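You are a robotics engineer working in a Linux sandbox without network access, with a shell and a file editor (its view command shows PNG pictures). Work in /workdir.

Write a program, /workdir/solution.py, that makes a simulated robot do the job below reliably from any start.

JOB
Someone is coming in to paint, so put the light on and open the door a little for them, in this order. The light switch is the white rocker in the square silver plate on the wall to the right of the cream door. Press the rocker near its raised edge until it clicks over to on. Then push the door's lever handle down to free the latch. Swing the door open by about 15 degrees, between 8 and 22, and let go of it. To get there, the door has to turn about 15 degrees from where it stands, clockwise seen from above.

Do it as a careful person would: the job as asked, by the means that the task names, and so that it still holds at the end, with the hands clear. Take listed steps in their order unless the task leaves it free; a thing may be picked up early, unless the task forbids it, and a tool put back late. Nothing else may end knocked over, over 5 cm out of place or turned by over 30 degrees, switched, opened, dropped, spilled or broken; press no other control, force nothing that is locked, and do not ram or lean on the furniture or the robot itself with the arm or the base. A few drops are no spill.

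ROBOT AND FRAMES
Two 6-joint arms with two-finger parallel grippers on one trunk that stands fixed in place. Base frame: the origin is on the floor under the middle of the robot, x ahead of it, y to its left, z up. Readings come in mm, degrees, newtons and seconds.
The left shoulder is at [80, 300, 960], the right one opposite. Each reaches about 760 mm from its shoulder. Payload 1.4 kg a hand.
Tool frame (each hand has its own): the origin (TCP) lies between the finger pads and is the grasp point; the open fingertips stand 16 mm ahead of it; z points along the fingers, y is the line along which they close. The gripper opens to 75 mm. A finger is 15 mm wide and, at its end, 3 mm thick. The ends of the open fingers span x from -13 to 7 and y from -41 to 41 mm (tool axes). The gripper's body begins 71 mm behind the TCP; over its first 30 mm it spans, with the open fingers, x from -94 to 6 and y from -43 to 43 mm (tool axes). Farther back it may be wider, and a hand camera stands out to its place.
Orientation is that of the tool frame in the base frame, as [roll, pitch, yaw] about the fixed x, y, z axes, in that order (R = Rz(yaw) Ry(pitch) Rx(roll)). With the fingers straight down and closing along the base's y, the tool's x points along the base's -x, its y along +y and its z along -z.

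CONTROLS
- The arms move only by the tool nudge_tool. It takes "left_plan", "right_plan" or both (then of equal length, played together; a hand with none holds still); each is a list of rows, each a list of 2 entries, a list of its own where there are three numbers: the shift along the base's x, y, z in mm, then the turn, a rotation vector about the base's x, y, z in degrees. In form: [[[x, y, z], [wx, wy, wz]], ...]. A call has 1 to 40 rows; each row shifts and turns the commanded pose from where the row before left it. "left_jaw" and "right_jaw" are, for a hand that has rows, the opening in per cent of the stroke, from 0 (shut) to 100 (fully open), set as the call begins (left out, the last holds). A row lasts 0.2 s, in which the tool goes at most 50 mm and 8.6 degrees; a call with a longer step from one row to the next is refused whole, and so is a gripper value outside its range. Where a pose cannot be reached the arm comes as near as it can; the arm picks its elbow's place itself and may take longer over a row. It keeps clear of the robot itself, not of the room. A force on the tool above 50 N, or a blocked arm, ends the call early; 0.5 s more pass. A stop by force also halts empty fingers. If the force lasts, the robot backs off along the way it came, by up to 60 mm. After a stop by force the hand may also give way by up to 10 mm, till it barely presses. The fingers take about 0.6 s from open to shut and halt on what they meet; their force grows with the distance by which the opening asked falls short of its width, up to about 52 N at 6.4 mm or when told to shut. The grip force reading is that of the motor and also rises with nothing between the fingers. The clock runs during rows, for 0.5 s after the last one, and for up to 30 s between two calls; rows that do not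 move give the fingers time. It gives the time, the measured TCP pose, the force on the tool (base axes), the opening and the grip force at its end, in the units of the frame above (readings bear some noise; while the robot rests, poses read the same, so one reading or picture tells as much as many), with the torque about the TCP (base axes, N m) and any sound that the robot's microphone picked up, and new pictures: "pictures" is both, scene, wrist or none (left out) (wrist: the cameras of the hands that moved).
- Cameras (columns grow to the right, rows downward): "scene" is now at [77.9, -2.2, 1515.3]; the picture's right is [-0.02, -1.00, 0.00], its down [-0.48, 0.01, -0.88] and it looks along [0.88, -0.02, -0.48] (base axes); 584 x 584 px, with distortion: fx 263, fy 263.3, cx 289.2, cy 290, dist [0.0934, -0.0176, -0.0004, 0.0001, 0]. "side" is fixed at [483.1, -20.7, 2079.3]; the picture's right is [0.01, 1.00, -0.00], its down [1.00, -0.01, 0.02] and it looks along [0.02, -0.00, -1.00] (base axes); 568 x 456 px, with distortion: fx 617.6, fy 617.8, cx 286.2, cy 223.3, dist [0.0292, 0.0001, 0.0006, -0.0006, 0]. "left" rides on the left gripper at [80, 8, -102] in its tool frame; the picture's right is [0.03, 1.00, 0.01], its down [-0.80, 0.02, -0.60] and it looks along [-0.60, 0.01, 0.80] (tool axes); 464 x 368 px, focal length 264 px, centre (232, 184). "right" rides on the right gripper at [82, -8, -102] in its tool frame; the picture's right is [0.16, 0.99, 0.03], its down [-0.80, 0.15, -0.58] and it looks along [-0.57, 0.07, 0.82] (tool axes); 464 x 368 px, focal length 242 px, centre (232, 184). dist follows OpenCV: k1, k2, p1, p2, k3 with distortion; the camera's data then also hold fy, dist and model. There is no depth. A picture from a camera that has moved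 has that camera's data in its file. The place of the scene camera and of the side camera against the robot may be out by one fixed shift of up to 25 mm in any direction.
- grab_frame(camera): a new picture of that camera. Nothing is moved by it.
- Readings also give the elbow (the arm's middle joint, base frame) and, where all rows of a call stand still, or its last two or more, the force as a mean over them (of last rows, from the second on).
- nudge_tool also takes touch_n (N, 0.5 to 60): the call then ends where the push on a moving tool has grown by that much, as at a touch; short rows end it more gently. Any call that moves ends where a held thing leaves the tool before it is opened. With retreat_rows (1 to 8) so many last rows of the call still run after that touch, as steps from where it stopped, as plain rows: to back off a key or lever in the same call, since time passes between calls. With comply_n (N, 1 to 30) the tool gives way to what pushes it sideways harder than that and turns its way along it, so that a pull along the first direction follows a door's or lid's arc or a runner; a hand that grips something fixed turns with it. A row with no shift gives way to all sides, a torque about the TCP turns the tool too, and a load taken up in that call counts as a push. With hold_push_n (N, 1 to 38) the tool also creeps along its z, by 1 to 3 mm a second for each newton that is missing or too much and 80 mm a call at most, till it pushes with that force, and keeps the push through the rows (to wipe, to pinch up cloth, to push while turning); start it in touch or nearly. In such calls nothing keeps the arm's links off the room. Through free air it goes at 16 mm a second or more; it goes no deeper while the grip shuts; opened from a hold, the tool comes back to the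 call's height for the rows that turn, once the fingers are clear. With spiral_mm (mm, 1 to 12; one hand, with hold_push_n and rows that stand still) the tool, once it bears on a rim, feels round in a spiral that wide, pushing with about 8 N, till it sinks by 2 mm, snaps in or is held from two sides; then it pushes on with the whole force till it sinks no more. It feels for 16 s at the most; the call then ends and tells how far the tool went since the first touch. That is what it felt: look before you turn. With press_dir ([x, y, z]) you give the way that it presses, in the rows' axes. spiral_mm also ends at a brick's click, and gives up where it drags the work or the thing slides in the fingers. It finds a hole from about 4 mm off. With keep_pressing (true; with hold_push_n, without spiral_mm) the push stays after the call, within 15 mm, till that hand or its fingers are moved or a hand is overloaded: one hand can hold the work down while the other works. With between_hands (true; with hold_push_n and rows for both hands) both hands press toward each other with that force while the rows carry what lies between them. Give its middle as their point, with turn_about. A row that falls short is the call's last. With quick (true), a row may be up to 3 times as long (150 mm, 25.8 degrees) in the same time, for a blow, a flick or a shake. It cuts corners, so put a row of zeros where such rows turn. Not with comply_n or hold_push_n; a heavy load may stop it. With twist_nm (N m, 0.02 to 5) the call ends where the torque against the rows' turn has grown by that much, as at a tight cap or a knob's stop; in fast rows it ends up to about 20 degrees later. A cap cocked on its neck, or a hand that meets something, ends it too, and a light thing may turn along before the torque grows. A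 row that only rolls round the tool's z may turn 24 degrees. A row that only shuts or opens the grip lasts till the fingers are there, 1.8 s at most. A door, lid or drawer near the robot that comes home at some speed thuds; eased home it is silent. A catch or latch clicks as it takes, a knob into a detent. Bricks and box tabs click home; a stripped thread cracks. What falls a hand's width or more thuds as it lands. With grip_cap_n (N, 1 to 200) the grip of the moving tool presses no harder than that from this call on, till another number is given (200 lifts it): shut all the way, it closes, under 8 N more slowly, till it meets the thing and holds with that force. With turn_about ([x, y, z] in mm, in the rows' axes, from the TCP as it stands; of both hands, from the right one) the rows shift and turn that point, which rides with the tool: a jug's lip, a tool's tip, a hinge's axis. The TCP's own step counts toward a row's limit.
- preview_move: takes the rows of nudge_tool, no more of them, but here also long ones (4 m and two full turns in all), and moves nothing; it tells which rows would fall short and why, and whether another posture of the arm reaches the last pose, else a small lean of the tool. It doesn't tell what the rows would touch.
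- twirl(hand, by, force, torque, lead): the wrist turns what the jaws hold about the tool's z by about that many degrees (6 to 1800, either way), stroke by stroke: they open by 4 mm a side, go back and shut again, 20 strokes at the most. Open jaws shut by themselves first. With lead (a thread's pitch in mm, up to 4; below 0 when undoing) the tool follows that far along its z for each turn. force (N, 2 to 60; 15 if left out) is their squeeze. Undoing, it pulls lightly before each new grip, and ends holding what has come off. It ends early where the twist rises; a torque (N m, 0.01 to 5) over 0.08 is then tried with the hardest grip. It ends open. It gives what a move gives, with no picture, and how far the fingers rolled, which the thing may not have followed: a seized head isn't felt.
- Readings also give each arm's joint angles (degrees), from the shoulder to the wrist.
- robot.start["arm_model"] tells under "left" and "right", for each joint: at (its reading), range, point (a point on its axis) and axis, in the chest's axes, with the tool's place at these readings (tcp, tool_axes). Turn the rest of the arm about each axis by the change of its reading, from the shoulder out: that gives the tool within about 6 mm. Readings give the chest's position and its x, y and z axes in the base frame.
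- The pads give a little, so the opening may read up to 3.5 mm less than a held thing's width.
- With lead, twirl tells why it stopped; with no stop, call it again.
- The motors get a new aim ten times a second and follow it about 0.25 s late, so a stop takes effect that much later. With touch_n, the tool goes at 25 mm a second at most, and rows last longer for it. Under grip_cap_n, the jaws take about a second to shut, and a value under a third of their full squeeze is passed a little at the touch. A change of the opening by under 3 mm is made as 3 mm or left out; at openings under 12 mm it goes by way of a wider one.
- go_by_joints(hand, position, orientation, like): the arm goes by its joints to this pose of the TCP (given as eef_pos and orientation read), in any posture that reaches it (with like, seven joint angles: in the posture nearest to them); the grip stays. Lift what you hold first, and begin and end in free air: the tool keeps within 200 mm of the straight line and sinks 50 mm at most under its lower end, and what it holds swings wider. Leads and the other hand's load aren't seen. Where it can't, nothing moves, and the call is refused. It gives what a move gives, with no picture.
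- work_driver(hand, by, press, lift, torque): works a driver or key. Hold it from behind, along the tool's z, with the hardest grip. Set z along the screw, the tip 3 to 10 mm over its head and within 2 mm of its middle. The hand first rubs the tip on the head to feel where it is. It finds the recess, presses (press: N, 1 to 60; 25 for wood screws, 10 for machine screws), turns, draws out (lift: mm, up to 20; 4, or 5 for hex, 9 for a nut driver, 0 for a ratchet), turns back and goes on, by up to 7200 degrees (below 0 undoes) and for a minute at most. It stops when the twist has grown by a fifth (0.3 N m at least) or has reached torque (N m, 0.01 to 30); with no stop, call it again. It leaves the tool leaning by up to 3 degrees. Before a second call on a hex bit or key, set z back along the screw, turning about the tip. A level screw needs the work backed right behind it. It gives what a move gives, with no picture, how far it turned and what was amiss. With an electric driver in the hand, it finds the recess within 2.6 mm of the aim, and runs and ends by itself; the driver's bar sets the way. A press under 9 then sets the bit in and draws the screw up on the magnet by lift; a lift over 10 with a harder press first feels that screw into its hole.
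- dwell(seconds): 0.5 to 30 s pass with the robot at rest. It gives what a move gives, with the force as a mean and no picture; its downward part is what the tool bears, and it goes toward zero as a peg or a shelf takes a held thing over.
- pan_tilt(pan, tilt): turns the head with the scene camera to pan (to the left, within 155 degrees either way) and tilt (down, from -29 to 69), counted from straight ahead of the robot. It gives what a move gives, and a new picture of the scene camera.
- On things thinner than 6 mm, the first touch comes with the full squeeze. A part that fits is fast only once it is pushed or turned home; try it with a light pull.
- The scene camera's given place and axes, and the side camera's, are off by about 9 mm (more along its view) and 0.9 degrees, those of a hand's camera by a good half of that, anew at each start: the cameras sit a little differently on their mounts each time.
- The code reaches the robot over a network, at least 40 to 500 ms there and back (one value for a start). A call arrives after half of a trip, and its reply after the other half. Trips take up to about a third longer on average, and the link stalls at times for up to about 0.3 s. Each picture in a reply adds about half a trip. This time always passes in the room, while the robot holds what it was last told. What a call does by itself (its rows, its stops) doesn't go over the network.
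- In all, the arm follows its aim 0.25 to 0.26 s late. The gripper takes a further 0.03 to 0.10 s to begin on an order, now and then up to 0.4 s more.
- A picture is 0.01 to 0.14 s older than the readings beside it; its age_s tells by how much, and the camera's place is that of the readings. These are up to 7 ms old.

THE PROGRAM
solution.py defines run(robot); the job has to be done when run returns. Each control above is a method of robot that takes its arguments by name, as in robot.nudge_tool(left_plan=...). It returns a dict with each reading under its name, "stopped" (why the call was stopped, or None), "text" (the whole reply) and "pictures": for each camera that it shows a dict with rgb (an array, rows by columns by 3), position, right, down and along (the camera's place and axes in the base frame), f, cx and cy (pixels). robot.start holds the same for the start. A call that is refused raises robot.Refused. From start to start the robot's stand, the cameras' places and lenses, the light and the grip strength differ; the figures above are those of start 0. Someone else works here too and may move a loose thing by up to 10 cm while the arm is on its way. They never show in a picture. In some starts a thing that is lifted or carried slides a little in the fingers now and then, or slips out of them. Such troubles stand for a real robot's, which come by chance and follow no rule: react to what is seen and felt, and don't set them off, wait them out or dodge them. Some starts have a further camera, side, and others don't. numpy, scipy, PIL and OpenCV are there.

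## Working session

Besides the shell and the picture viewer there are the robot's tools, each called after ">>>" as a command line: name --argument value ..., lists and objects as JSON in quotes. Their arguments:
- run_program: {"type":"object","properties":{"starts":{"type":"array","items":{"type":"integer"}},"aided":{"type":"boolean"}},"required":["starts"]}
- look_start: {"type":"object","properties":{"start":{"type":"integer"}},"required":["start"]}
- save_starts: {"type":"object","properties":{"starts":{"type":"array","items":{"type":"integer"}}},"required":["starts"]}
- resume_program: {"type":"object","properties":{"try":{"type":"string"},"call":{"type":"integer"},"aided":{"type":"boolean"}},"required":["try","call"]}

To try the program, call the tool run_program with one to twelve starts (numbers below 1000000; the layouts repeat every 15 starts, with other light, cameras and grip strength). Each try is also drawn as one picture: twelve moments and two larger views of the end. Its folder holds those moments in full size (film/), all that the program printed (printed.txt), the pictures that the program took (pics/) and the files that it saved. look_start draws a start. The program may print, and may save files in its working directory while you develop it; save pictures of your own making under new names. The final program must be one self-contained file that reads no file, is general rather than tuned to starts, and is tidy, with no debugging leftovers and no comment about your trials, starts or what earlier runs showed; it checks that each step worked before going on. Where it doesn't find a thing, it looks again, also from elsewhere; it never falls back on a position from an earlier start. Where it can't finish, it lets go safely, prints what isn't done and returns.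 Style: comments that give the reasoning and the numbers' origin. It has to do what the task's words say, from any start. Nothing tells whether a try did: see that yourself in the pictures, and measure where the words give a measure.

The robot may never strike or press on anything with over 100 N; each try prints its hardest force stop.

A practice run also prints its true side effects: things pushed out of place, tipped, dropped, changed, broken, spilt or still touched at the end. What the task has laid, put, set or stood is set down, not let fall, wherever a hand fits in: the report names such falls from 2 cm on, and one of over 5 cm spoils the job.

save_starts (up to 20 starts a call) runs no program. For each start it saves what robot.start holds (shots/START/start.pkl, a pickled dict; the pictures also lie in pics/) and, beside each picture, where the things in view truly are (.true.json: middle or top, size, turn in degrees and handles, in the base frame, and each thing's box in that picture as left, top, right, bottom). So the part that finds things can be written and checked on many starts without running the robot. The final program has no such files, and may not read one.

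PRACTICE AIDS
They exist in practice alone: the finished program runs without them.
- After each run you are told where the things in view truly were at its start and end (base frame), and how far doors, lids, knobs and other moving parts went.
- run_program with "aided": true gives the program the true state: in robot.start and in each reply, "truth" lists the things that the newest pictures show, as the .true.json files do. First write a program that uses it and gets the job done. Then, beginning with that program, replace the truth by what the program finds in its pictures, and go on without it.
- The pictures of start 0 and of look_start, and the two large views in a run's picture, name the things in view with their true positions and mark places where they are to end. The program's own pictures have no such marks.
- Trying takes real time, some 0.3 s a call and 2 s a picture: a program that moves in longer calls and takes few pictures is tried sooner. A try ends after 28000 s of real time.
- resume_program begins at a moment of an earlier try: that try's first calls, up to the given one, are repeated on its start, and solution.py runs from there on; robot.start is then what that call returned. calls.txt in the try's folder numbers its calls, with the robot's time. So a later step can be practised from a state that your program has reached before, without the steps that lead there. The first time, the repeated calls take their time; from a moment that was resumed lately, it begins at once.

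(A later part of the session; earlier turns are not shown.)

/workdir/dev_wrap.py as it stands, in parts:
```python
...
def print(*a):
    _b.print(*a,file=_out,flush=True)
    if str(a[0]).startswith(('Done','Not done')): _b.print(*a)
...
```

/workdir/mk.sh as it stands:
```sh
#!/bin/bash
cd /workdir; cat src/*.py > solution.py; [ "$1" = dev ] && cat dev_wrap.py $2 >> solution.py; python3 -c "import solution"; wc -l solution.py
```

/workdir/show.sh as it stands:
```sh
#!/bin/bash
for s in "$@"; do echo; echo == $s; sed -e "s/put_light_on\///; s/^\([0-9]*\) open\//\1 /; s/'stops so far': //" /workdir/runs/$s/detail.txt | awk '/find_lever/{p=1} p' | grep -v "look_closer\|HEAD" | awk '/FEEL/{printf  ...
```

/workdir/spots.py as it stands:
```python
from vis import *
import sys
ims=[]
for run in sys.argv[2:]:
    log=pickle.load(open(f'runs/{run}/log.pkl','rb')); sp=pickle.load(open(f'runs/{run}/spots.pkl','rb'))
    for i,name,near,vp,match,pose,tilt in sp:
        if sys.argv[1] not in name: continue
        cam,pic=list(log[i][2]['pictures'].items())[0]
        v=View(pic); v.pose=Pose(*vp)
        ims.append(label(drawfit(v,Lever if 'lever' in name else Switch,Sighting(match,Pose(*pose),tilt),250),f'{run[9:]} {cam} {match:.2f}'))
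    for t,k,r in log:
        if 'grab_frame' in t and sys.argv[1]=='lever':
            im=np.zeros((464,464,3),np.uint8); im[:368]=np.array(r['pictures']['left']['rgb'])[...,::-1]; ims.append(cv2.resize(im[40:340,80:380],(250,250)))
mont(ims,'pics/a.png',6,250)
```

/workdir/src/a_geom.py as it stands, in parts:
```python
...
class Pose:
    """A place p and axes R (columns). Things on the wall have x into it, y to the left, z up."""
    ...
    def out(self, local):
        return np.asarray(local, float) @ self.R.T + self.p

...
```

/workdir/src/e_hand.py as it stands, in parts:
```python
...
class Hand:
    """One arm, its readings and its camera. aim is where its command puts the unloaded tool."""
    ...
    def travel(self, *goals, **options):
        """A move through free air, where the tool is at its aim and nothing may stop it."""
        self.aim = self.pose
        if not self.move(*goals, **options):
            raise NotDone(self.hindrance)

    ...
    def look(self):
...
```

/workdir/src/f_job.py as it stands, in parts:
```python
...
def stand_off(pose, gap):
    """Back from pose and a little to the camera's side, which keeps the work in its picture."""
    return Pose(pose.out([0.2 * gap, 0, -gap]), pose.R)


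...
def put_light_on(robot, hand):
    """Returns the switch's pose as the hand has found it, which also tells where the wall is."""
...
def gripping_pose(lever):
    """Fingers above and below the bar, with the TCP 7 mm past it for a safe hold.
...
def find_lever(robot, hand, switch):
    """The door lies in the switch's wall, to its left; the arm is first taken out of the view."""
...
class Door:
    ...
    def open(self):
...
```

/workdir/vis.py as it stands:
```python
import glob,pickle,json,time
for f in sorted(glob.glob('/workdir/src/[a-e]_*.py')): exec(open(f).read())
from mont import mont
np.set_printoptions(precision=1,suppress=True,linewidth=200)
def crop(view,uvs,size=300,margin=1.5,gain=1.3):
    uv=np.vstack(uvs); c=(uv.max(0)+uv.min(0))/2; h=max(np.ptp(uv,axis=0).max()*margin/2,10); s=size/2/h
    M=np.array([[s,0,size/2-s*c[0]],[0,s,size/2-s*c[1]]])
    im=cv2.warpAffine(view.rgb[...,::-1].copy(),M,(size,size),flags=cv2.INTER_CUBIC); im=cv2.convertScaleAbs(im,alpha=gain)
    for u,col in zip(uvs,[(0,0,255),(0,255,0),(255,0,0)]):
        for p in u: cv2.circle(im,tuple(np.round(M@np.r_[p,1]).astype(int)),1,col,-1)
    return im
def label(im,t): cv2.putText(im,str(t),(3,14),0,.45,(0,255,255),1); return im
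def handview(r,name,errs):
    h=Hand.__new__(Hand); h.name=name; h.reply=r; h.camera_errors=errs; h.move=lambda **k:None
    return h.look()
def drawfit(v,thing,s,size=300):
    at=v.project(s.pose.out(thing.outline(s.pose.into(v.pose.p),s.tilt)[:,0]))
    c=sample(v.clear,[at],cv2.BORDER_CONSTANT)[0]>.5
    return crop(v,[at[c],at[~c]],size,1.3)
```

>>> run_program --starts '[6,5,1,0,8,9]' --aided true

```text
start 6: the program ran to its end; ended at 160 s after 76 calls; force stops 1, the hardest at 50 N; side effects: none; picture: runs/007_start6/film.png
truly, at the start (base frame, mm): light switch rocker middle [651.0, -284.0, 1200.0], turned to -7.0 degrees (shut -7.0, open 7.0); door lever middle [680.0, 178.0, 1028.0], turned to -0.0 degrees (shut 0.0, open 40.0); door middle [675.0, 466.0, 1006.0], turned to 0.0 degrees (shut 0.0, open 100.0)
truly, at the end (base frame, mm): light switch rocker middle [651.0, -284.0, 1200.0], turned to 7.0 degrees (shut -7.0, open 7.0); door lever middle [507.0, 190.0, 1028.0], turned to -0.0 degrees (shut 0.0, open 40.0); door middle [575.0, 471.0, 1006.0], turned to 14.7 degrees (shut 0.0, open 100.0)
truly, parts that move: light switch rocker turns from -7 (shut) to 7 (open) degrees: -7 at the start, -7 to 7 on the way, 7 at the end; door lever turns from 0 (shut) to 40 (open) degrees: -0 at the start, -0 to 40 on the way, -0 at the end; door turns from 0 (shut) to 100 (open) degrees: 0 at the start, 0 to 14.7 on the way, 14.7 at the end
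Done: the light is on and the door stands open by 16 degrees.

start 5: the program ran to its end; ended at 152 s after 78 calls; force stops 0; side effects: none; picture: runs/007_start5/film.png
truly, at the start (base frame, mm): light switch rocker middle [739.0, -168.0, 1185.0], turned to -7.0 degrees (shut -7.0, open 7.0); door lever middle [736.0, 295.0, 1013.0], turned to -0.0 degrees (shut 0.0, open 40.0); door middle [710.0, 582.0, 991.0], turned to 0.0 degrees (shut 0.0, open 100.0)
truly, at the end (base frame, mm): light switch rocker middle [739.0, -168.0, 1185.0], turned to 7.0 degrees (shut -7.0, open 7.0); door lever middle [572.0, 294.0, 1013.0], turned to -0.0 degrees (shut 0.0, open 40.0); door middle [615.0, 579.0, 991.0], turned to 13.8 degrees (shut 0.0, open 100.0)
truly, parts that move: light switch rocker turns from -7 (shut) to 7 (open) degrees: -7 at the start, -7 to 7 on the way, 7 at the end; door lever turns from 0 (shut) to 40 (open) degrees: -0 at the start, -0 to 40 on the way, -0 at the end; door turns from 0 (shut) to 100 (open) degrees: 0 at the start, 0 to 14.2 on the way, 13.8 at the end
Done: the light is on and the door stands open by 14 degrees.

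start 1: the program ran to its end; ended at 157 s after 75 calls; force stops 0; side effects: none; picture: runs/007_start1/film.png
truly, at the start (base frame, mm): light switch rocker middle [660.0, -311.0, 1193.0], turned to -7.0 degrees (shut -7.0, open 7.0); door lever middle [717.0, 149.0, 1021.0], turned to -0.0 degrees (shut 0.0, open 40.0); door middle [728.0, 437.0, 999.0], turned to 0.0 degrees (shut 0.0, open 100.0)
truly, at the end (base frame, mm): light switch rocker middle [660.0, -311.0, 1193.0], turned to 7.0 degrees (shut -7.0, open 7.0); door lever middle [545.0, 172.0, 1021.0], turned to -0.0 degrees (shut 0.0, open 40.0); door middle [628.0, 448.0, 999.0], turned to 14.6 degrees (shut 0.0, open 100.0)
truly, parts that move: light switch rocker turns from -7 (shut) to 7 (open) degrees: -7 at the start, -7 to 7 on the way, 7 at the end; door lever turns from 0 (shut) to 40 (open) degrees: -0 at the start, -0 to 40 on the way, -0 at the end; door turns from 0 (shut) to 100 (open) degrees: 0 at the start, 0 to 14.6 on the way, 14.6 at the end
Done: the light is on and the door stands open by 15 degrees.

start 0: the program ran to its end; ended at 159 s after 73 calls; force stops 0; side effects: none; picture: runs/007_start0/film.png
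truly, at the start (base frame, mm): light switch rocker middle [722.0, -224.0, 1196.0], turned to -7.0 degrees (shut -7.0, open 7.0); door lever middle [766.0, 237.0, 1024.0], turned to -0.0 degrees (shut 0.0, open 40.0); door middle [769.0, 525.0, 1002.0], turned to 0.0 degrees (shut 0.0, open 100.0)
truly, at the end (base frame, mm): light switch rocker middle [722.0, -224.0, 1196.0], turned to 7.0 degrees (shut -7.0, open 7.0); door lever middle [590.0, 255.0, 1024.0], turned to -0.0 degrees (shut 0.0, open 40.0); door middle [667.0, 533.0, 1002.0], turned to 14.9 degrees (shut 0.0, open 100.0)
truly, parts that move: light switch rocker turns from -7 (shut) to 7 (open) degrees: -7 at the start, -7 to 7 on the way, 7 at the end; door lever turns from 0 (shut) to 40 (open) degrees: -0 at the start, -0 to 40 on the way, -0 at the end; door turns from 0 (shut) to 100 (open) degrees: 0 at the start, 0 to 14.9 on the way, 14.9 at the end
Done: the light is on and the door stands open by 16 degrees.

start 8: the program ran to its end; ended at 93 s after 39 calls; force stops 1, the hardest at 50 N; side effects: none; picture: runs/007_start8/film.png
truly, at the start (base frame, mm): light switch rocker middle [675.0, -223.0, 1203.0], turned to -7.0 degrees (shut -7.0, open 7.0); door lever middle [680.0, 240.0, 1031.0], turned to -0.0 degrees (shut 0.0, open 40.0); door middle [659.0, 527.0, 1009.0], turned to 0.0 degrees (shut 0.0, open 100.0)
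truly, at the end (base frame, mm): light switch rocker middle [675.0, -223.0, 1203.0], turned to 7.0 degrees (shut -7.0, open 7.0); door lever middle [680.0, 240.0, 1031.0], turned to -0.0 degrees (shut 0.0, open 40.0); door middle [659.0, 527.0, 1009.0], turned to -0.0 degrees (shut 0.0, open 100.0)
truly, parts that move: light switch rocker turns from -7 (shut) to 7 (open) degrees: -7 at the start, -7 to 7 on the way, 7 at the end; door lever turns from 0 (shut) to 40 (open) degrees: -0 at the start, -0 to -0 on the way, -0 at the end; door turns from 0 (shut) to 100 (open) degrees: 0 at the start, 0 to 0 on the way, -0 at the end
Not done: the light is on, but the door was not seen to be open as asked (stopped in row 4 (left hand): the force on the tool passed its limit at 50 N (the readings are from after the stop); the commanded pose is now the measured one).

start 9: the program ran to its end; ended at 204 s after 87 calls; force stops 0; side effects: none; picture: runs/007_start9/film.png
truly, at the start (base frame, mm): light switch rocker middle [691.0, -214.0, 1188.0], turned to -7.0 degrees (shut -7.0, open 7.0); door lever middle [684.0, 249.0, 1016.0], turned to -0.0 degrees (shut 0.0, open 40.0); door middle [656.0, 536.0, 994.0], turned to 0.0 degrees (shut 0.0, open 100.0)
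truly, at the end (base frame, mm): light switch rocker middle [691.0, -214.0, 1188.0], turned to 7.0 degrees (shut -7.0, open 7.0); door lever middle [518.0, 247.0, 1016.0], turned to -0.0 degrees (shut 0.0, open 40.0); door middle [560.0, 533.0, 994.0], turned to 14.0 degrees (shut 0.0, open 100.0)
truly, parts that move: light switch rocker turns from -7 (shut) to 7 (open) degrees: -7 at the start, -7 to 7 on the way, 7 at the end; door lever turns from 0 (shut) to 40 (open) degrees: -0 at the start, -0 to 40 on the way, -0 at the end; door turns from 0 (shut) to 100 (open) degrees: 0 at the start, 0 to 14.3 on the way, 14 at the end
Done: the light is on and the door stands open by 17 degrees.
```

```bash
cd /workdir && grep -h "stopped in" runs/007_start6/detail.txt | cut -c1-200; awk '/find_lever/{p=1} p' runs/007_start8/detail.txt | cut -c1-170; ./show.sh 007_start9; for s in 6 5 1 0; do echo $s; grep "SPOT door" runs/007_start$s/detail.txt; done; python3 spots.py lever 007_start8 007_start9
```

```text
21 put_light_on/press/creep 40.0 [ 634.  -287.5 1181.6] F [-35.    0.1  -2.6] w 0.0 [7.0, -0.0, 0.0] stopped in row 3 (right hand): the force on the tool passed its limit at 50 N (the readings are fro
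25 find_lever/travel 59.0 [ 397.8  402.3 1019.3] F [ 2.3 -1.4 -0.3] w 74.9 [7.0, -0.0, 0.0]  
   HEAD (0, 35) 132.3
   SPOT door lever 0.45 [ 596.2  273.3 1039. ] moved [-42.2   2.6  25.4] rot [-2.9 -0.7  0.1] tilt 0.0
   HEAD (-15, 30) 131.1
   SPOT door lever 0.47 [689.8 310.7 953.5] moved [ 43.4  36.5 -55.4] rot [-6.3  0.6 -4.6] tilt 0.0
28 open/take_lever/set_jaw 67.2 [ 398.   402.3 1019.6] F [2.4 0.5 1.7] w 74.9 [7.0, -0.0, 0.0]  
29 take_lever/look/look_closer/travel 69.3 [ 508.1  319.1 1094.9] F [-3.5  1.  -2.6] w 74.9 [7.0, -0.0, 0.0]  
30 n/take_lever/look/look_closer/look 70.4 [ 508.1  319.2 1094.9] F [-4.   1.3 -2.5] w 74.9 [7.0, -0.0, 0.0]  
   SPOT door lever 0.45 [680.  254.2 981.2] moved [ 43.8 -36.2 -11.3] rot [-7.6  0.   0.7] tilt 0.0
31 take_lever/look/look_closer/travel 74.1 [ 604.6  268.1 1034.1] F [-4.1  1.3 -0.8] w 74.9 [7.0, -0.0, 0.0]  
32 n/take_lever/look/look_closer/look 75.2 [ 604.6  268.1 1034.1] F [-4.8  1.5 -1.2] w 74.9 [7.0, -0.0, 0.0]  
   SPOT door lever 0.42 [708.3 226.7 908.1] moved [ 35.8 -22.3 -62.6] rot [-4.3 -3.7  4.9] tilt 0.0
33 take_lever/look/look_closer/travel 78.4 [ 605.4  276.  1053.7] F [-2.   0.4 -2.6] w 74.9 [7.0, -0.0, 0.0]  
34 n/take_lever/look/look_closer/look 79.6 [ 605.4  276.  1053.7] F [-1.8 -0.2 -2.7] w 74.9 [7.0, -0.0, 0.0]  
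   SPOT door lever 0.43 [ 613.   282.7 1013.2] moved [-52.5  37.9  31.3] rot [-2.4  4.4  9.1] tilt 0.0
35 take_lever/look/look_closer/travel 82.9 [ 576.   280.2 1026.6] F [ 4.3 -0.3  0. ] w 74.9 [7.0, -0.0, 0.0]  
36 n/take_lever/look/look_closer/look 84.1 [ 576.   280.2 1026.6] F [ 4.7 -1.1  0.7] w 74.9 [7.0, -0.0, 0.0]  
   SPOT door lever 0.34 [721.8 235.2 952.9] moved [ 37.5 -20.8 -20.1] rot [-7.   4.1 -2.8] tilt 0.0
37 take_lever/look/look_closer/travel 87.5 [ 615.6  267.3 1014.2] F [ 0.3 -0.5  0.5] w 74.9 [7.0, -0.0, -0.0] stopped in row 4 (left hand): the force on the tool passed i
38 open/let_go/set_jaw 89.7 [ 615.8  267.1 1014.1] F [-0.4  0.1 -0. ] w 46.9 [7.0, -0.0, -0.0]  {'stops so far': '1, the hardest at 50 N'}
39 open/let_go/back_off 92.5 [ 555.8  262.4 1058. ] F [ 3.3 -0.8  0.1] w 46.9 [7.0, -0.0, -0.0]  {'stops so far': '1, the hardest at 50 N'}
Not done: the light is on, but the door was not seen to be open as asked (stopped in row 4 (left hand): the force on the tool passed its limit at 50 N (the readings are f

== 007_start9

25 find_lever/travel 59.0 [ 396.6  398.  1015. ] F [ 3.2 -0.3  1.5] w 75.0 [7.0, -0.0, 0.0]  
   SPOT door lever 0.51 [ 612.6  293.6 1011.1] moved [  0.2  20.2 -19.7] rot [ 0.  -0.6  3. ] tilt 0.0
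   SPOT door lever 0.55 [ 612.   290.7 1019. ] moved [  0.6  18.  -13. ] rot [ 0.8 -0.5  3.7] tilt 0.0
28 take_lever/set_jaw 67.5 [ 396.7  398.  1015. ] F [ 2.8 -0.4  1.8] w 75.0 [7.0, -0.0, 0.0]  
   SPOT door lever 0.54 [ 615.1  298.6 1004. ] moved [ 4.2  8.  -2.4] rot [-2.2 -0.2  3. ] tilt 0.0
   SPOT door lever 0.51 [645.6 286.6 983.5] moved [ 31.1 -11.4 -15.3] rot [-4.1  1.6  0.3] tilt 0.0
   SPOT door lever 0.45 [659.  267.8 972.1] moved [ 10.  -20.3  -4.6] rot [-5.4  2.2 -2.2] tilt 0.0
35 take_lever/set_jaw 84.4 [ 594.   298.6 1019.9] F [-4.8  1.5 -0.9] w 46.9 [7.0, -0.0, 0.0]  
36 take_lever/creep 87.7 [623.4 267.9 997.1] F [-6.6  2.1 -0.7] w 46.9 [7.0, -0.0, 0.0]  
37 take_lever/creep 89.8 [635.  266.4 988.6] F [-12.4   2.4  -0.9] w 46.8 [7.0, -0.0, -0.0]  
38 take_lever/creep 91.8 [636.2 267.3 988.1] F [-22.8   0.5   3.1] w 46.4 [7.0, -0.0, -0.0]  
39 let_go/set_jaw 93.7 [636.2 267.3 988.1] F [-20.5   0.2   3.5] w 46.6 [7.0, -0.0, -0.0]  
40 let_go/back_off 96.6 [ 595.4  256.9 1023.3] F [ 4.4  0.1 -1.2] w 46.9 [7.0, -0.0, -0.0]  
41 set_jaw 98.8 [ 595.   257.  1022.8] F [ 4.7 -0.5  0.7] w 75.0 [7.0, -0.0, -0.0]  
   SPOT door lever 0.44 [ 612.8  299.7 1006.2] moved [-41.5  34.9  37.8] rot [-2.  -0.6  2.9] tilt 0.0
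44 take_lever/set_jaw 105.0 [ 580.7  279.5 1024.8] F [ 4.5 -1.6  0.9] w 75.0 [7.0, -0.0, -0.0]  
   SPOT door lever 0.52 [ 614.7  301.1 1005. ] moved [7.  4.6 2.1] rot [-1.8 -0.3  3.2] tilt 0.0
   SPOT door lever 0.46 [ 623.6  296.5 1001. ] moved [11.4 -2.9 -0.2] rot [-2.4 -0.   1.5] tilt 0.0
   SPOT door lever 0.51 [638.  283.  987.9] moved [ 15.7 -12.6  -8.2] rot [-3.7  1.2  0.7] tilt 0.0
51 take_lever/set_jaw 121.2 [ 571.5  308.7 1040.7] F [-4.6  0.3 -1.1] w 46.9 [7.0, -0.0, -0.0]  
52 take_lever/creep 124.2 [ 604.6  282.2 1016.8] F [-5.3  1.7 -0.7] w 46.9 [7.0, -0.0, -0.0]  
53 take_lever/creep 126.3 [ 617.9  281.3 1004.5] F [-6.   0.9 -0.7] w 46.9 [7.0, -0.0, -0.0]  
54 take_lever/creep 128.2 [630.4 280.2 995.6] F [-6.5  0.8 -0.8] w 46.9 [7.0, -0.0, -0.0]  
55 take_lever/creep 130.2 [634.5 281.5 991. ] F [-17.6  -0.1   1.3] w 46.6 [7.0, -0.0, -0.0]  
56 take_lever/set_jaw 132.5 [640.1 282.9 990.8] F [-8.  -0.5  1.8] w 11.7 [7.0, -0.0, -0.0]   <dn 0.0 door -0.0 roll 0.0 p 34 lag 1>
58 unlatch/press_lever/bear/lead 135.4 [640.4 281.2 986.6] F [ 5.3 -3.1  5.6] w 11.2 [7.0, 3.0, 0.0]   <dn 4.1 door -0.0 roll 4.1 p 34 lag 5>
59 unlatch/press_lever/bear/lead 137.6 [640.  279.1 980.2] F [ 1.7 -1.8  6.8] w 11.2 [7.0, 6.9, -0.0]   <dn 8.2 door 0.0 roll 8.2 p 34 lag 9>
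60 unlatch/press_lever/bear/lead 140.0 [640.4 275.  973.7] F [ 2.4 -0.6 10. ] w 11.1 [7.0, 11.6, -0.0]   <dn 13.1 door -0.0 roll 13.1 p 34 lag 13>
61 unlatch/press_lever/bear/lead 142.3 [639.7 267.9 965.4] F [ 3.8  0.  11.9] w 11.1 [7.0, 17.7, 0.0]   <dn 19.2 door 0.1 roll 19.2 p 33 lag 17>
62 unlatch/press_lever/bear/lead 144.6 [638.5 262.1 957.8] F [ 0.6  3.8 12.8] w 11.1 [7.0, 23.2, 0.1]   <dn 24.8 door 0.2 roll 24.8 p 32 lag 21>
63 unlatch/press_lever/bear/lead 146.8 [637.9 254.6 950.5] F [-1.2  5.9 14.6] w 11.1 [7.0, 29.6, 0.1]   <dn 31.3 door 0.2 roll 31.3 p 30 lag 25>
64 unlatch/press_lever/bear/lead 148.9 [638.9 245.7 943.5] F [ 0.6  9.4 16.4] w 11.1 [7.0, 36.8, 0.1]   <dn 38.6 door 0.2 roll 38.6 p 28 lag 28>
65 unlatch/bear/lead 150.9 [630.  240.6 941.8] F [ 0.1 10.4 16.1] w 11.1 [7.0, 40.0, 0.9]   <dn 42.0 door 0.9 roll 42.0 p 26 lag 28>
66 unlatch/bear/lead 152.7 [625.  240.1 942.5] F [ 2.2 10.5 16.6] w 11.1 [7.0, 40.0, 1.4]   <dn 42.5 door 1.4 roll 42.5 p 25 lag 29>
67 unlatch/bear/lead 154.2 [619.5 239.7 942.8] F [ 3.  10.3 15.7] w 11.1 [7.0, 40.0, 1.8]   <dn 42.7 door 1.8 roll 42.7 p 25 lag 29>
68 unlatch/bear/lead 155.8 [611.4 239.9 943. ] F [ 1.6  9.9 15.7] w 11.1 [7.0, 40.0, 2.5]   <dn 42.8 door 2.5 roll 42.8 p 25 lag 29>
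69 unlatch/bear/lead 157.4 [606.  239.6 942.9] F [ 2.8  9.9 14.9] w 11.1 [7.0, 40.0, 3.0]   <dn 42.8 door 3.0 roll 42.8 p 25 lag 29>
70 unlatch/bear/lead 159.0 [599.3 239.7 942.8] F [ 3.1  9.9 15.1] w 11.1 [7.0, 40.0, 3.5]   <dn 42.8 door 3.6 roll 42.8 p 25 lag 29>
71 unlatch/bear/lead 160.6 [591.6 239.9 943.1] F [ 2.  10.4 14.9] w 11.1 [7.0, 40.0, 4.2]   <dn 42.8 door 4.2 roll 42.8 p 24 lag 29>
72 unlatch/bear/lead 162.8 [586.4 242.4 945.5] F [ 3.7 10.8  7.8] w 11.1 [7.0, 37.9, 4.6]   <dn 40.4 door 4.7 roll 40.4 p 26 lag 24>
73 unlatch/bear/lead 164.7 [585.4 245.9 947.8] F [3.1 9.6 7.1] w 11.1 [7.0, 35.7, 4.7]   <dn 38.2 door 4.8 roll 38.2 p 26 lag 20>
74 unlatch/bear/lead 166.7 [586.6 249.4 951.3] F [0.7 7.8 5.4] w 11.1 [7.0, 32.9, 4.7]   <dn 35.5 door 4.7 roll 35.5 p 27 lag 17>
75 unlatch/bear/lead 168.9 [586.9 253.1 954.9] F [0.4 6.  4.6] w 11.1 [7.0, 29.7, 4.7]   <dn 32.3 door 4.7 roll 32.3 p 28 lag 13>
76 unlatch/bear/lead 171.0 [586.5 257.5 958.9] F [0.8 3.6 3.9] w 11.1 [7.0, 26.4, 4.8]   <dn 29.0 door 4.8 roll 29.0 p 29 lag 9>
77 unlatch/bear/lead 173.2 [586.7 261.8 963.3] F [0.2 2.4 1.7] w 11.1 [7.0, 22.4, 4.8]   <dn 24.9 door 4.8 roll 24.9 p 30 lag 5>
78 unlatch/lead 182.3 [587.3 280.7 991.2] F [ 0.5 -1.9  1.4] w 11.1 [7.0, -0.0, 4.8]  
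79 unlatch/lead 183.4 [587.3 280.7 991.2] F [-1.  -1.6  0.6] w 11.1 [7.0, -0.0, 4.8]   <dn 2.1 door 4.8 roll 2.1 p 33 lag 2>
80 swing/lead 188.1 [480.7 291.  990. ] F [ 1.2 -7.9  2.5] w 11.1 [7.0, -0.0, 14.3]   <dn 2.4 door 14.6 roll 2.4 p 34 lag 2>
81 let_go 189.6 [480.8 291.  989.9] F [-3.5 -7.4  2.3] w 11.1 [7.0, -0.0, 14.3]  
82 let_go/set_jaw 192.4 [476.  290.3 983.4] F [-1.  -0.6  0.3] w 46.9 [7.0, -0.0, 14.0]  
83 let_go/back_off 195.4 [ 423.5  312.  1041.3] F [ 2.3 -1.2  1. ] w 46.9 [7.0, -0.0, 14.0]  
84 set_jaw 197.6 [ 423.8  312.7 1041.7] F [ 2.7 -1.1  1.5] w 75.0 [7.0, -0.0, 14.0]  
   SPOT door lever 0.54 [ 459.9  314.2 1006.5] moved [-14.3  15.7  21.5] rot [-1.6  0.1  3.7] tilt 0.0
87 back_off 204.2 [ 366.8  340.  1064.5] F [-0.1 -1.4 -2.8] w 75.0 [7.0, -0.0, 14.0]  
Done: the light is on and the door stands open by 17 degrees.
6
   SPOT door lever 0.52 [760.2 257.2 882.3] moved [ 148.    44.5 -172.4] rot [0.4 2.  0.4] tilt 0.0
   SPOT door lever 0.5 [ 606.4  217.3 1028.6] moved [ -2.8   6.1 -23.3] rot [ 0.8 -2.2  2.2] tilt 0.0
   SPOT door lever 0.51 [624.1 235.5 997.6] moved [  9.8  24.6 -27.8] rot [ 4.3  3.  -0.7] tilt 0.0
   SPOT door lever 0.43 [678.1 198.5 964. ] moved [ 53.  -37.4 -31.8] rot [-1.1  0.3 -0.6] tilt 0.0
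   SPOT door lever 0.52 [ 618.1  235.  1000.6] moved [-3.2  1.1 -5.3] rot [3.5 2.8 1.7] tilt 0.0
   SPOT door lever 0.53 [ 624.8  225.4 1002.5] moved [ 5.9 -9.5 -8.4] rot [ 4.7  2.6 -0.4] tilt 0.0
   SPOT door lever 0.49 [ 461.4  266.5 1004.7] moved [-9.1  9.1 -2.3] rot [ 2.2  1.6 -0.4] tilt 0.0
5
   SPOT door lever 0.5 [667.1 387.4 997.4] moved [ 21.9  64.2 -48. ] rot [-2.2 -1.  -4.5] tilt 0.0
   SPOT door lever 0.53 [ 651.9  371.9 1009.1] moved [ 17.2  54.7 -40.5] rot [ 0.6 -1.2  1.9] tilt 0.0
   SPOT door lever 0.49 [ 658.4  345.1 1002.1] moved [ 29.9 -22.3 -23.5] rot [-0.   0.1  2.4] tilt 0.0
   SPOT door lever 0.56 [667.5 341.7 997.8] moved [ 9.2 -3.2 -0.9] rot [-2.3  0.4  0.1] tilt 0.0
   SPOT door lever 0.53 [667.8 340.7 997.9] moved [ 0.9 -0.5  3.4] rot [-2.4  0.5  0.3] tilt 0.0
   SPOT door lever 0.53 [519.1 356.3 996.1] moved [1.7 1.3 2.8] rot [-2.7  0.4 -0.9] tilt 0.0
1
   SPOT door lever 0.45 [721.7 246.8 971. ] moved [ 83.8  56.1 -84.5] rot [-0.4 -1.7 -3.4] tilt 0.0
   SPOT door lever 0.5 [ 662.7  233.5 1012.2] moved [ 29.6  45.3 -34.8] rot [-5.9 -0.2 -0.7] tilt 0.0
   SPOT door lever 0.51 [ 661.8  202.4 1000.9] moved [ 24.1 -19.3 -45.5] rot [ 2.5  0.3 -2.6] tilt 0.0
   SPOT door lever 0.5 [ 671.2  193.7 1000.6] moved [ 10.3  -7.9 -10.4] rot [5.2 1.4 0.6] tilt 0.0
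   SPOT door lever 0.49 [ 661.   199.4 1010.1] moved [-15.3   3.8   4.5] rot [ 2.9 -0.1 -2.9] tilt 0.0
   SPOT door lever 0.52 [ 500.5  241.4 1010.4] moved [-9.7  3.6 -3.3] rot [ 2.  -0.7 -1.5] tilt 0.0
0
   SPOT door lever 0.51 [837.9 338.1 923.9] moved [126.4  64.2 -97. ] rot [-2.1  2.3  0.2] tilt 0.0
   SPOT door lever 0.53 [ 691.2  291.6 1035.8] moved [-15.   20.3  14.8] rot [-0.3 -1.4  3.3] tilt 0.0
   SPOT door lever 0.54 [709.7 285.8 974.6] moved [ -8.8  -6.  -51.9] rot [ 1.1  4.9 -3.7] tilt 0.0
   SPOT door lever 0.62 [710.3 288.6 988.8] moved [-3.5  1.2  6.2] rot [ 2.5  4.8 -2.2] tilt 0.0
   SPOT door lever 0.52 [717.6 285.4 988.9] moved [ 1.7 -5.5 -7.4] rot [ 2.2  4.9 -3.1] tilt 0.0
   SPOT door lever 0.62 [551.2 317.9 989.5] moved [-20.4  -0.7  -0.7] rot [ 0.1  3.7 -3.5] tilt 0.0
```

View /workdir/pics/a.png

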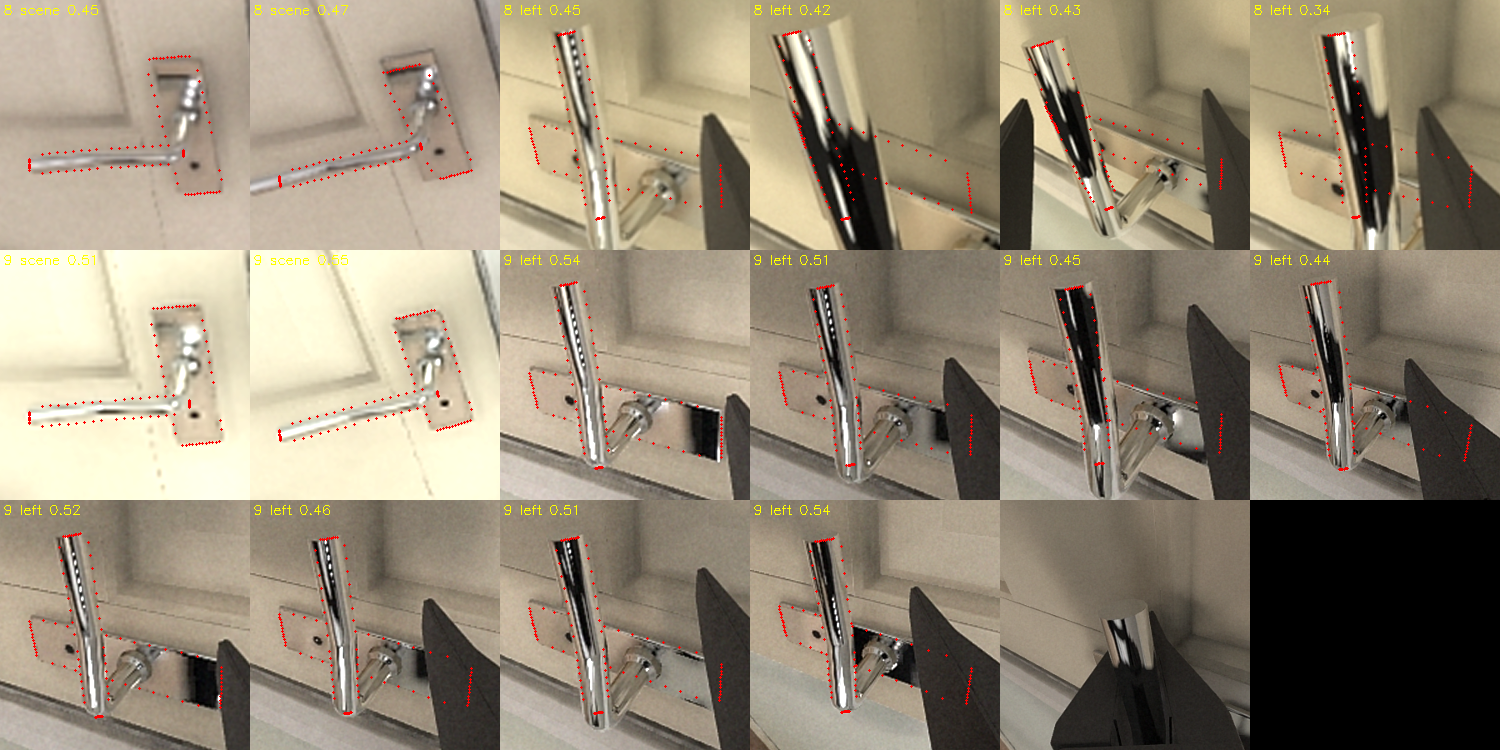

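```bash
cd /workdir && cat > collect.py <<'E'

def _run(robot):
    right, left = Hand(robot, "right"), Hand(robot, "left")
    switch = put_light_on(robot, right)
    lever = find_lever(robot, left, switch)
    piv=np.array([t for t in robot.start['truth'] if t['name']=='door lever'][0]['pivot'])
    print('Done lever err',lever.p-piv)
    rng=np.random.default_rng(int(piv.sum()))
    g=gripping_pose(Pose(piv,lever.R))
    for gap,dy in ((170,0),(140,45),(140,-45),(115,0),(85,0)):
        s=stand_off(g,gap); left.travel(Pose(s.out([rng.uniform(-15,15),dy+rng.uniform(-8,8),0]),s.R)); left.look()
E
./mk.sh dev collect.py; python3 - <<'E'
import pickle
log=pickle.load(open('/workdir/runs/007_start9/log.pkl','rb'))
for t,k,r in log:
    if 'left' in r.get('pictures',{}) and t!='start': print(t,[(x['name'],x.get('box'),x.get('boxes')) for x in r['truth']])
print(r['truth'])
E
ls runs/007_start9/pics | head
```

```text
843 solution.py
open/take_lever/look/look_closer/look:nudge_tool [('light switch rocker', None, None), ('door lever', None, None), ('door', None, None)]
open/take_lever/look/look_closer/look:nudge_tool [('light switch rocker', None, None), ('door lever', None, None), ('door', None, None)]
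open/take_lever/look/look_closer/look:nudge_tool [('light switch rocker', None, None), ('door lever', None, None), ('door', None, None)]
open/look/look_closer/look:nudge_tool [('light switch rocker', None, None), ('door lever', None, None), ('door', None, None)]
open/take_lever/look/look_closer/look:nudge_tool [('light switch rocker', None, None), ('door lever', None, None), ('door', None, None)]
open/take_lever/look/look_closer/look:nudge_tool [('light switch rocker', None, None), ('door lever', None, None), ('door', None, None)]
open/take_lever/look/look_closer/look:nudge_tool [('light switch rocker', None, None), ('door lever', None, None), ('door', None, None)]
open/take_lever/_f:grab_frame [('light switch rocker', None, None), ('door lever', None, None), ('door', None, None)]
open/look/look_closer/look:nudge_tool [('light switch rocker', None, None), ('door lever', None, None), ('door', None, None)]
[{'name': 'light switch rocker', 'centre': [691.0, -214.0, 1188.0], 'handles': [[692.0, -214.0, 1168.0]], 'moves': 'turns', 'axis': [0.1, -1.0, 0.0], 'pivot': [693.0, -214.0, 1188.0], 'now': 7.0, 'shut_open': [-7.0, 7.0]}, {'name': 'door lever', 'centre': [518.0, 247.0, 1016.0], 'handles': [[445.0, 289.0, 1017.0]], 'moves': 'turns', 'axis': [-0.99, 0.15, 0.0], 'pivot': [492.0, 211.0, 1015.0], 'now': -0.0, 'shut_open': [0.0, 40.0]}, {'name': 'door', 'centre': [560.0, 533.0, 994.0], 'handles': [[441.0, 275.0, 973.0]], 'moves': 'turns', 'axis': [0.0, 0.0, -1.0], 'pivot': [594.0, 924.0, 995.0], 'now': 14.0, 'shut_open': [0.0, 100.0]}]
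000_left.json
000_left.png
000_right.json
000_right.png
000_scene.json
000_scene.png
000_side.json
000_side.png
001_scene.json
001_scene.png
```

>>> run_program --starts '[2,3,4,7,8,10,11,12,13,14,16,19]' --aided true

```text
start 2: the program ran to its end; ended at 75 s after 36 calls; force stops 0; side effects: none; picture: runs/008_start2/film.png
truly, at the start (base frame, mm): light switch rocker middle [697.0, -223.0, 1193.0], turned to -7.0 degrees (shut -7.0, open 7.0); door lever middle [728.0, 239.0, 1020.0], turned to -0.0 degrees (shut 0.0, open 40.0); door middle [723.0, 527.0, 999.0], turned to 0.0 degrees (shut 0.0, open 100.0)
truly, at the end (base frame, mm): light switch rocker middle [697.0, -223.0, 1193.0], turned to 7.0 degrees (shut -7.0, open 7.0); door lever middle [728.0, 239.0, 1020.0], turned to -0.0 degrees (shut 0.0, open 40.0); door middle [723.0, 527.0, 999.0], turned to 0.0 degrees (shut 0.0, open 100.0)
truly, parts that move: light switch rocker turns from -7 (shut) to 7 (open) degrees: -7 at the start, -7 to 7 on the way, 7 at the end; door lever turns from 0 (shut) to 40 (open) degrees: -0 at the start, -0 to -0 on the way, -0 at the end; door turns from 0 (shut) to 100 (open) degrees: 0 at the start, 0 to 0 on the way, 0 at the end
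Done lever err [15.4 22.7 -7.3]

start 3: the program ran to its end; ended at 69 s after 37 calls; force stops 0; side effects: none; picture: runs/008_start3/film.png
truly, at the start (base frame, mm): light switch rocker middle [718.0, -149.0, 1194.0], turned to -7.0 degrees (shut -7.0, open 7.0); door lever middle [718.0, 314.0, 1022.0], turned to -0.0 degrees (shut 0.0, open 40.0); door middle [694.0, 602.0, 1000.0], turned to 0.0 degrees (shut 0.0, open 100.0)
truly, at the end (base frame, mm): light switch rocker middle [718.0, -149.0, 1194.0], turned to 7.0 degrees (shut -7.0, open 7.0); door lever middle [718.0, 314.0, 1022.0], turned to -0.0 degrees (shut 0.0, open 40.0); door middle [694.0, 602.0, 1000.0], turned to 0.0 degrees (shut 0.0, open 100.0)
truly, parts that move: light switch rocker turns from -7 (shut) to 7 (open) degrees: -7 at the start, -7 to 7 on the way, 7 at the end; door lever turns from 0 (shut) to 40 (open) degrees: -0 at the start, -0 to -0 on the way, -0 at the end; door turns from 0 (shut) to 100 (open) degrees: 0 at the start, 0 to 0 on the way, 0 at the end
Done lever err [-4.2  7.6 -7.6]

start 4: the program ran to its end; ended at 83 s after 40 calls; force stops 0; side effects: none; picture: runs/008_start4/film.png
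truly, at the start (base frame, mm): light switch rocker middle [684.0, -273.0, 1202.0], turned to -7.0 degrees (shut -7.0, open 7.0); door lever middle [745.0, 186.0, 1030.0], turned to -0.0 degrees (shut 0.0, open 40.0); door middle [759.0, 474.0, 1008.0], turned to 0.0 degrees (shut 0.0, open 100.0)
truly, at the end (base frame, mm): light switch rocker middle [684.0, -273.0, 1202.0], turned to 7.0 degrees (shut -7.0, open 7.0); door lever middle [745.0, 186.0, 1030.0], turned to -0.0 degrees (shut 0.0, open 40.0); door middle [759.0, 474.0, 1008.0], turned to 0.0 degrees (shut 0.0, open 100.0)
truly, parts that move: light switch rocker turns from -7 (shut) to 7 (open) degrees: -7 at the start, -7 to 7 on the way, 7 at the end; door lever turns from 0 (shut) to 40 (open) degrees: -0 at the start, -0 to -0 on the way, -0 at the end; door turns from 0 (shut) to 100 (open) degrees: 0 at the start, 0 to 0 on the way, 0 at the end
Done lever err [-12.  -18.9  13.7]

start 7: the program ran to its end; ended at 72 s after 40 calls; force stops 0; side effects: none; picture: runs/008_start7/film.png
truly, at the start (base frame, mm): light switch rocker middle [658.0, -279.0, 1203.0], turned to -7.0 degrees (shut -7.0, open 7.0); door lever middle [716.0, 180.0, 1031.0], turned to -0.0 degrees (shut 0.0, open 40.0); door middle [728.0, 469.0, 1009.0], turned to 0.0 degrees (shut 0.0, open 100.0)
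truly, at the end (base frame, mm): light switch rocker middle [658.0, -279.0, 1203.0], turned to 7.0 degrees (shut -7.0, open 7.0); door lever middle [716.0, 180.0, 1031.0], turned to -0.0 degrees (shut 0.0, open 40.0); door middle [728.0, 469.0, 1009.0], turned to 0.0 degrees (shut 0.0, open 100.0)
truly, parts that move: light switch rocker turns from -7 (shut) to 7 (open) degrees: -7 at the start, -7 to 7 on the way, 7 at the end; door lever turns from 0 (shut) to 40 (open) degrees: -0 at the start, -0 to -0 on the way, -0 at the end; door turns from 0 (shut) to 100 (open) degrees: 0 at the start, 0 to 0 on the way, 0 at the end
Done lever err [-8.9 -6.6  4.9]

start 8: the program ran to its end; ended at 79 s after 36 calls; force stops 0; side effects: none; picture: runs/008_start8/film.png
truly, at the start (base frame, mm): light switch rocker middle [675.0, -223.0, 1203.0], turned to -7.0 degrees (shut -7.0, open 7.0); door lever middle [680.0, 240.0, 1031.0], turned to -0.0 degrees (shut 0.0, open 40.0); door middle [659.0, 527.0, 1009.0], turned to 0.0 degrees (shut 0.0, open 100.0)
truly, at the end (base frame, mm): light switch rocker middle [675.0, -223.0, 1203.0], turned to 7.0 degrees (shut -7.0, open 7.0); door lever middle [680.0, 240.0, 1031.0], turned to -0.0 degrees (shut 0.0, open 40.0); door middle [659.0, 527.0, 1009.0], turned to 0.0 degrees (shut 0.0, open 100.0)
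truly, parts that move: light switch rocker turns from -7 (shut) to 7 (open) degrees: -7 at the start, -7 to 7 on the way, 7 at the end; door lever turns from 0 (shut) to 40 (open) degrees: -0 at the start, -0 to -0 on the way, -0 at the end; door turns from 0 (shut) to 100 (open) degrees: 0 at the start, 0 to 0 on the way, 0 at the end
Done lever err [ 27.4   0.1 -27.7]

start 10: the program ran to its end; ended at 66 s after 36 calls; force stops 0; side effects: none; picture: runs/008_start10/film.png
truly, at the start (base frame, mm): light switch rocker middle [679.0, -326.0, 1191.0], turned to -7.0 degrees (shut -7.0, open 7.0); door lever middle [748.0, 132.0, 1018.0], turned to -0.0 degrees (shut 0.0, open 40.0); door middle [767.0, 420.0, 997.0], turned to 0.0 degrees (shut 0.0, open 100.0)
truly, at the end (base frame, mm): light switch rocker middle [679.0, -326.0, 1191.0], turned to 7.0 degrees (shut -7.0, open 7.0); door lever middle [748.0, 132.0, 1018.0], turned to -0.0 degrees (shut 0.0, open 40.0); door middle [767.0, 420.0, 997.0], turned to 0.0 degrees (shut 0.0, open 100.0)
truly, parts that move: light switch rocker turns from -7 (shut) to 7 (open) degrees: -7 at the start, -7 to 7 on the way, 7 at the end; door lever turns from 0 (shut) to 40 (open) degrees: -0 at the start, -0 to -0 on the way, -0 at the end; door turns from 0 (shut) to 100 (open) degrees: 0 at the start, 0 to 0 on the way, 0 at the end
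Done lever err [  4.6 -16.   -1.8]

start 11: the program ran to its end; ended at 69 s after 35 calls; force stops 0; side effects: none; picture: runs/008_start11/film.png
truly, at the start (base frame, mm): light switch rocker middle [689.0, -244.0, 1203.0], turned to -7.0 degrees (shut -7.0, open 7.0); door lever middle [748.0, 215.0, 1030.0], turned to -0.0 degrees (shut 0.0, open 40.0); door middle [761.0, 503.0, 1009.0], turned to 0.0 degrees (shut 0.0, open 100.0)
truly, at the end (base frame, mm): light switch rocker middle [689.0, -244.0, 1202.0], turned to 7.0 degrees (shut -7.0, open 7.0); door lever middle [748.0, 215.0, 1030.0], turned to -0.0 degrees (shut 0.0, open 40.0); door middle [761.0, 503.0, 1009.0], turned to 0.0 degrees (shut 0.0, open 100.0)
truly, parts that move: light switch rocker turns from -7 (shut) to 7 (open) degrees: -7 at the start, -7 to 7 on the way, 7 at the end; door lever turns from 0 (shut) to 40 (open) degrees: -0 at the start, -0 to -0 on the way, -0 at the end; door turns from 0 (shut) to 100 (open) degrees: 0 at the start, 0 to 0 on the way, 0 at the end
Done lever err [ 4.9 -6.5  0.8]

start 12: the program ran to its end; ended at 85 s after 40 calls; force stops 0; side effects: none; picture: runs/008_start12/film.png
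truly, at the start (base frame, mm): light switch rocker middle [656.0, -288.0, 1203.0], turned to -7.0 degrees (shut -7.0, open 7.0); door lever middle [718.0, 171.0, 1030.0], turned to -0.0 degrees (shut 0.0, open 40.0); door middle [734.0, 459.0, 1009.0], turned to 0.0 degrees (shut 0.0, open 100.0)
truly, at the end (base frame, mm): light switch rocker middle [656.0, -288.0, 1203.0], turned to 7.0 degrees (shut -7.0, open 7.0); door lever middle [718.0, 171.0, 1030.0], turned to -0.0 degrees (shut 0.0, open 40.0); door middle [734.0, 459.0, 1009.0], turned to 0.0 degrees (shut 0.0, open 100.0)
truly, parts that move: light switch rocker turns from -7 (shut) to 7 (open) degrees: -7 at the start, -7 to 7 on the way, 7 at the end; door lever turns from 0 (shut) to 40 (open) degrees: -0 at the start, -0 to -0 on the way, -0 at the end; door turns from 0 (shut) to 100 (open) degrees: 0 at the start, 0 to 0 on the way, 0 at the end
Done lever err [-13.2 -18.6   9. ]

start 13: the program ran to its end; ended at 73 s after 37 calls; force stops 0; side effects: none; picture: runs/008_start13/film.png
truly, at the start (base frame, mm): light switch rocker middle [696.0, -250.0, 1203.0], turned to -7.0 degrees (shut -7.0, open 7.0); door lever middle [758.0, 208.0, 1030.0], turned to -0.0 degrees (shut 0.0, open 40.0); door middle [773.0, 497.0, 1009.0], turned to 0.0 degrees (shut 0.0, open 100.0)
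truly, at the end (base frame, mm): light switch rocker middle [696.0, -250.0, 1203.0], turned to 7.0 degrees (shut -7.0, open 7.0); door lever middle [758.0, 208.0, 1030.0], turned to -0.0 degrees (shut 0.0, open 40.0); door middle [773.0, 497.0, 1009.0], turned to 0.0 degrees (shut 0.0, open 100.0)
truly, parts that move: light switch rocker turns from -7 (shut) to 7 (open) degrees: -7 at the start, -7 to 7 on the way, 7 at the end; door lever turns from 0 (shut) to 40 (open) degrees: -0 at the start, -0 to -0 on the way, -0 at the end; door turns from 0 (shut) to 100 (open) degrees: 0 at the start, 0 to 0 on the way, 0 at the end
Done lever err [-21.8  12.   -8.2]

start 14: the program ran to its end; ended at 67 s after 36 calls; force stops 0; side effects: none; picture: runs/008_start14/film.png
truly, at the start (base frame, mm): light switch rocker middle [652.0, -271.0, 1197.0], turned to -7.0 degrees (shut -7.0, open 7.0); door lever middle [716.0, 188.0, 1025.0], turned to -0.0 degrees (shut 0.0, open 40.0); door middle [732.0, 476.0, 1003.0], turned to 0.0 degrees (shut 0.0, open 100.0)
truly, at the end (base frame, mm): light switch rocker middle [652.0, -271.0, 1197.0], turned to 7.0 degrees (shut -7.0, open 7.0); door lever middle [716.0, 188.0, 1025.0], turned to -0.0 degrees (shut 0.0, open 40.0); door middle [732.0, 476.0, 1003.0], turned to 0.0 degrees (shut 0.0, open 100.0)
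truly, parts that move: light switch rocker turns from -7 (shut) to 7 (open) degrees: -7 at the start, -7 to 7 on the way, 7 at the end; door lever turns from 0 (shut) to 40 (open) degrees: -0 at the start, -0 to -0 on the way, -0 at the end; door turns from 0 (shut) to 100 (open) degrees: 0 at the start, 0 to 0 on the way, 0 at the end
Done lever err [-1.5 12.4  2.1]

start 16: the program ran to its end; ended at 83 s after 40 calls; force stops 0; side effects: none; picture: runs/008_start16/film.png
truly, at the start (base frame, mm): light switch rocker middle [660.0, -311.0, 1193.0], turned to -7.0 degrees (shut -7.0, open 7.0); door lever middle [717.0, 149.0, 1021.0], turned to -0.0 degrees (shut 0.0, open 40.0); door middle [728.0, 437.0, 999.0], turned to 0.0 degrees (shut 0.0, open 100.0)
truly, at the end (base frame, mm): light switch rocker middle [660.0, -311.0, 1193.0], turned to 7.0 degrees (shut -7.0, open 7.0); door lever middle [717.0, 149.0, 1021.0], turned to -0.0 degrees (shut 0.0, open 40.0); door middle [728.0, 437.0, 999.0], turned to 0.0 degrees (shut 0.0, open 100.0)
truly, parts that move: light switch rocker turns from -7 (shut) to 7 (open) degrees: -7 at the start, -7 to 7 on the way, 7 at the end; door lever turns from 0 (shut) to 40 (open) degrees: -0 at the start, -0 to -0 on the way, -0 at the end; door turns from 0 (shut) to 100 (open) degrees: 0 at the start, 0 to 0 on the way, 0 at the end
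Done lever err [-21.  -32.8  27.2]

start 19: the program ran to its end; ended at 69 s after 39 calls; force stops 0; side effects: none; picture: runs/008_start19/film.png
truly, at the start (base frame, mm): light switch rocker middle [684.0, -273.0, 1202.0], turned to -7.0 degrees (shut -7.0, open 7.0); door lever middle [745.0, 186.0, 1030.0], turned to -0.0 degrees (shut 0.0, open 40.0); door middle [759.0, 474.0, 1008.0], turned to 0.0 degrees (shut 0.0, open 100.0)
truly, at the end (base frame, mm): light switch rocker middle [684.0, -273.0, 1202.0], turned to 7.0 degrees (shut -7.0, open 7.0); door lever middle [745.0, 186.0, 1030.0], turned to -0.0 degrees (shut 0.0, open 40.0); door middle [759.0, 474.0, 1008.0], turned to 0.0 degrees (shut 0.0, open 100.0)
truly, parts that move: light switch rocker turns from -7 (shut) to 7 (open) degrees: -7 at the start, -7 to 7 on the way, 7 at the end; door lever turns from 0 (shut) to 40 (open) degrees: -0 at the start, -0 to -0 on the way, -0 at the end; door turns from 0 (shut) to 100 (open) degrees: 0 at the start, 0 to 0 on the way, 0 at the end
Done lever err [-16.6  19.8  22.4]
```

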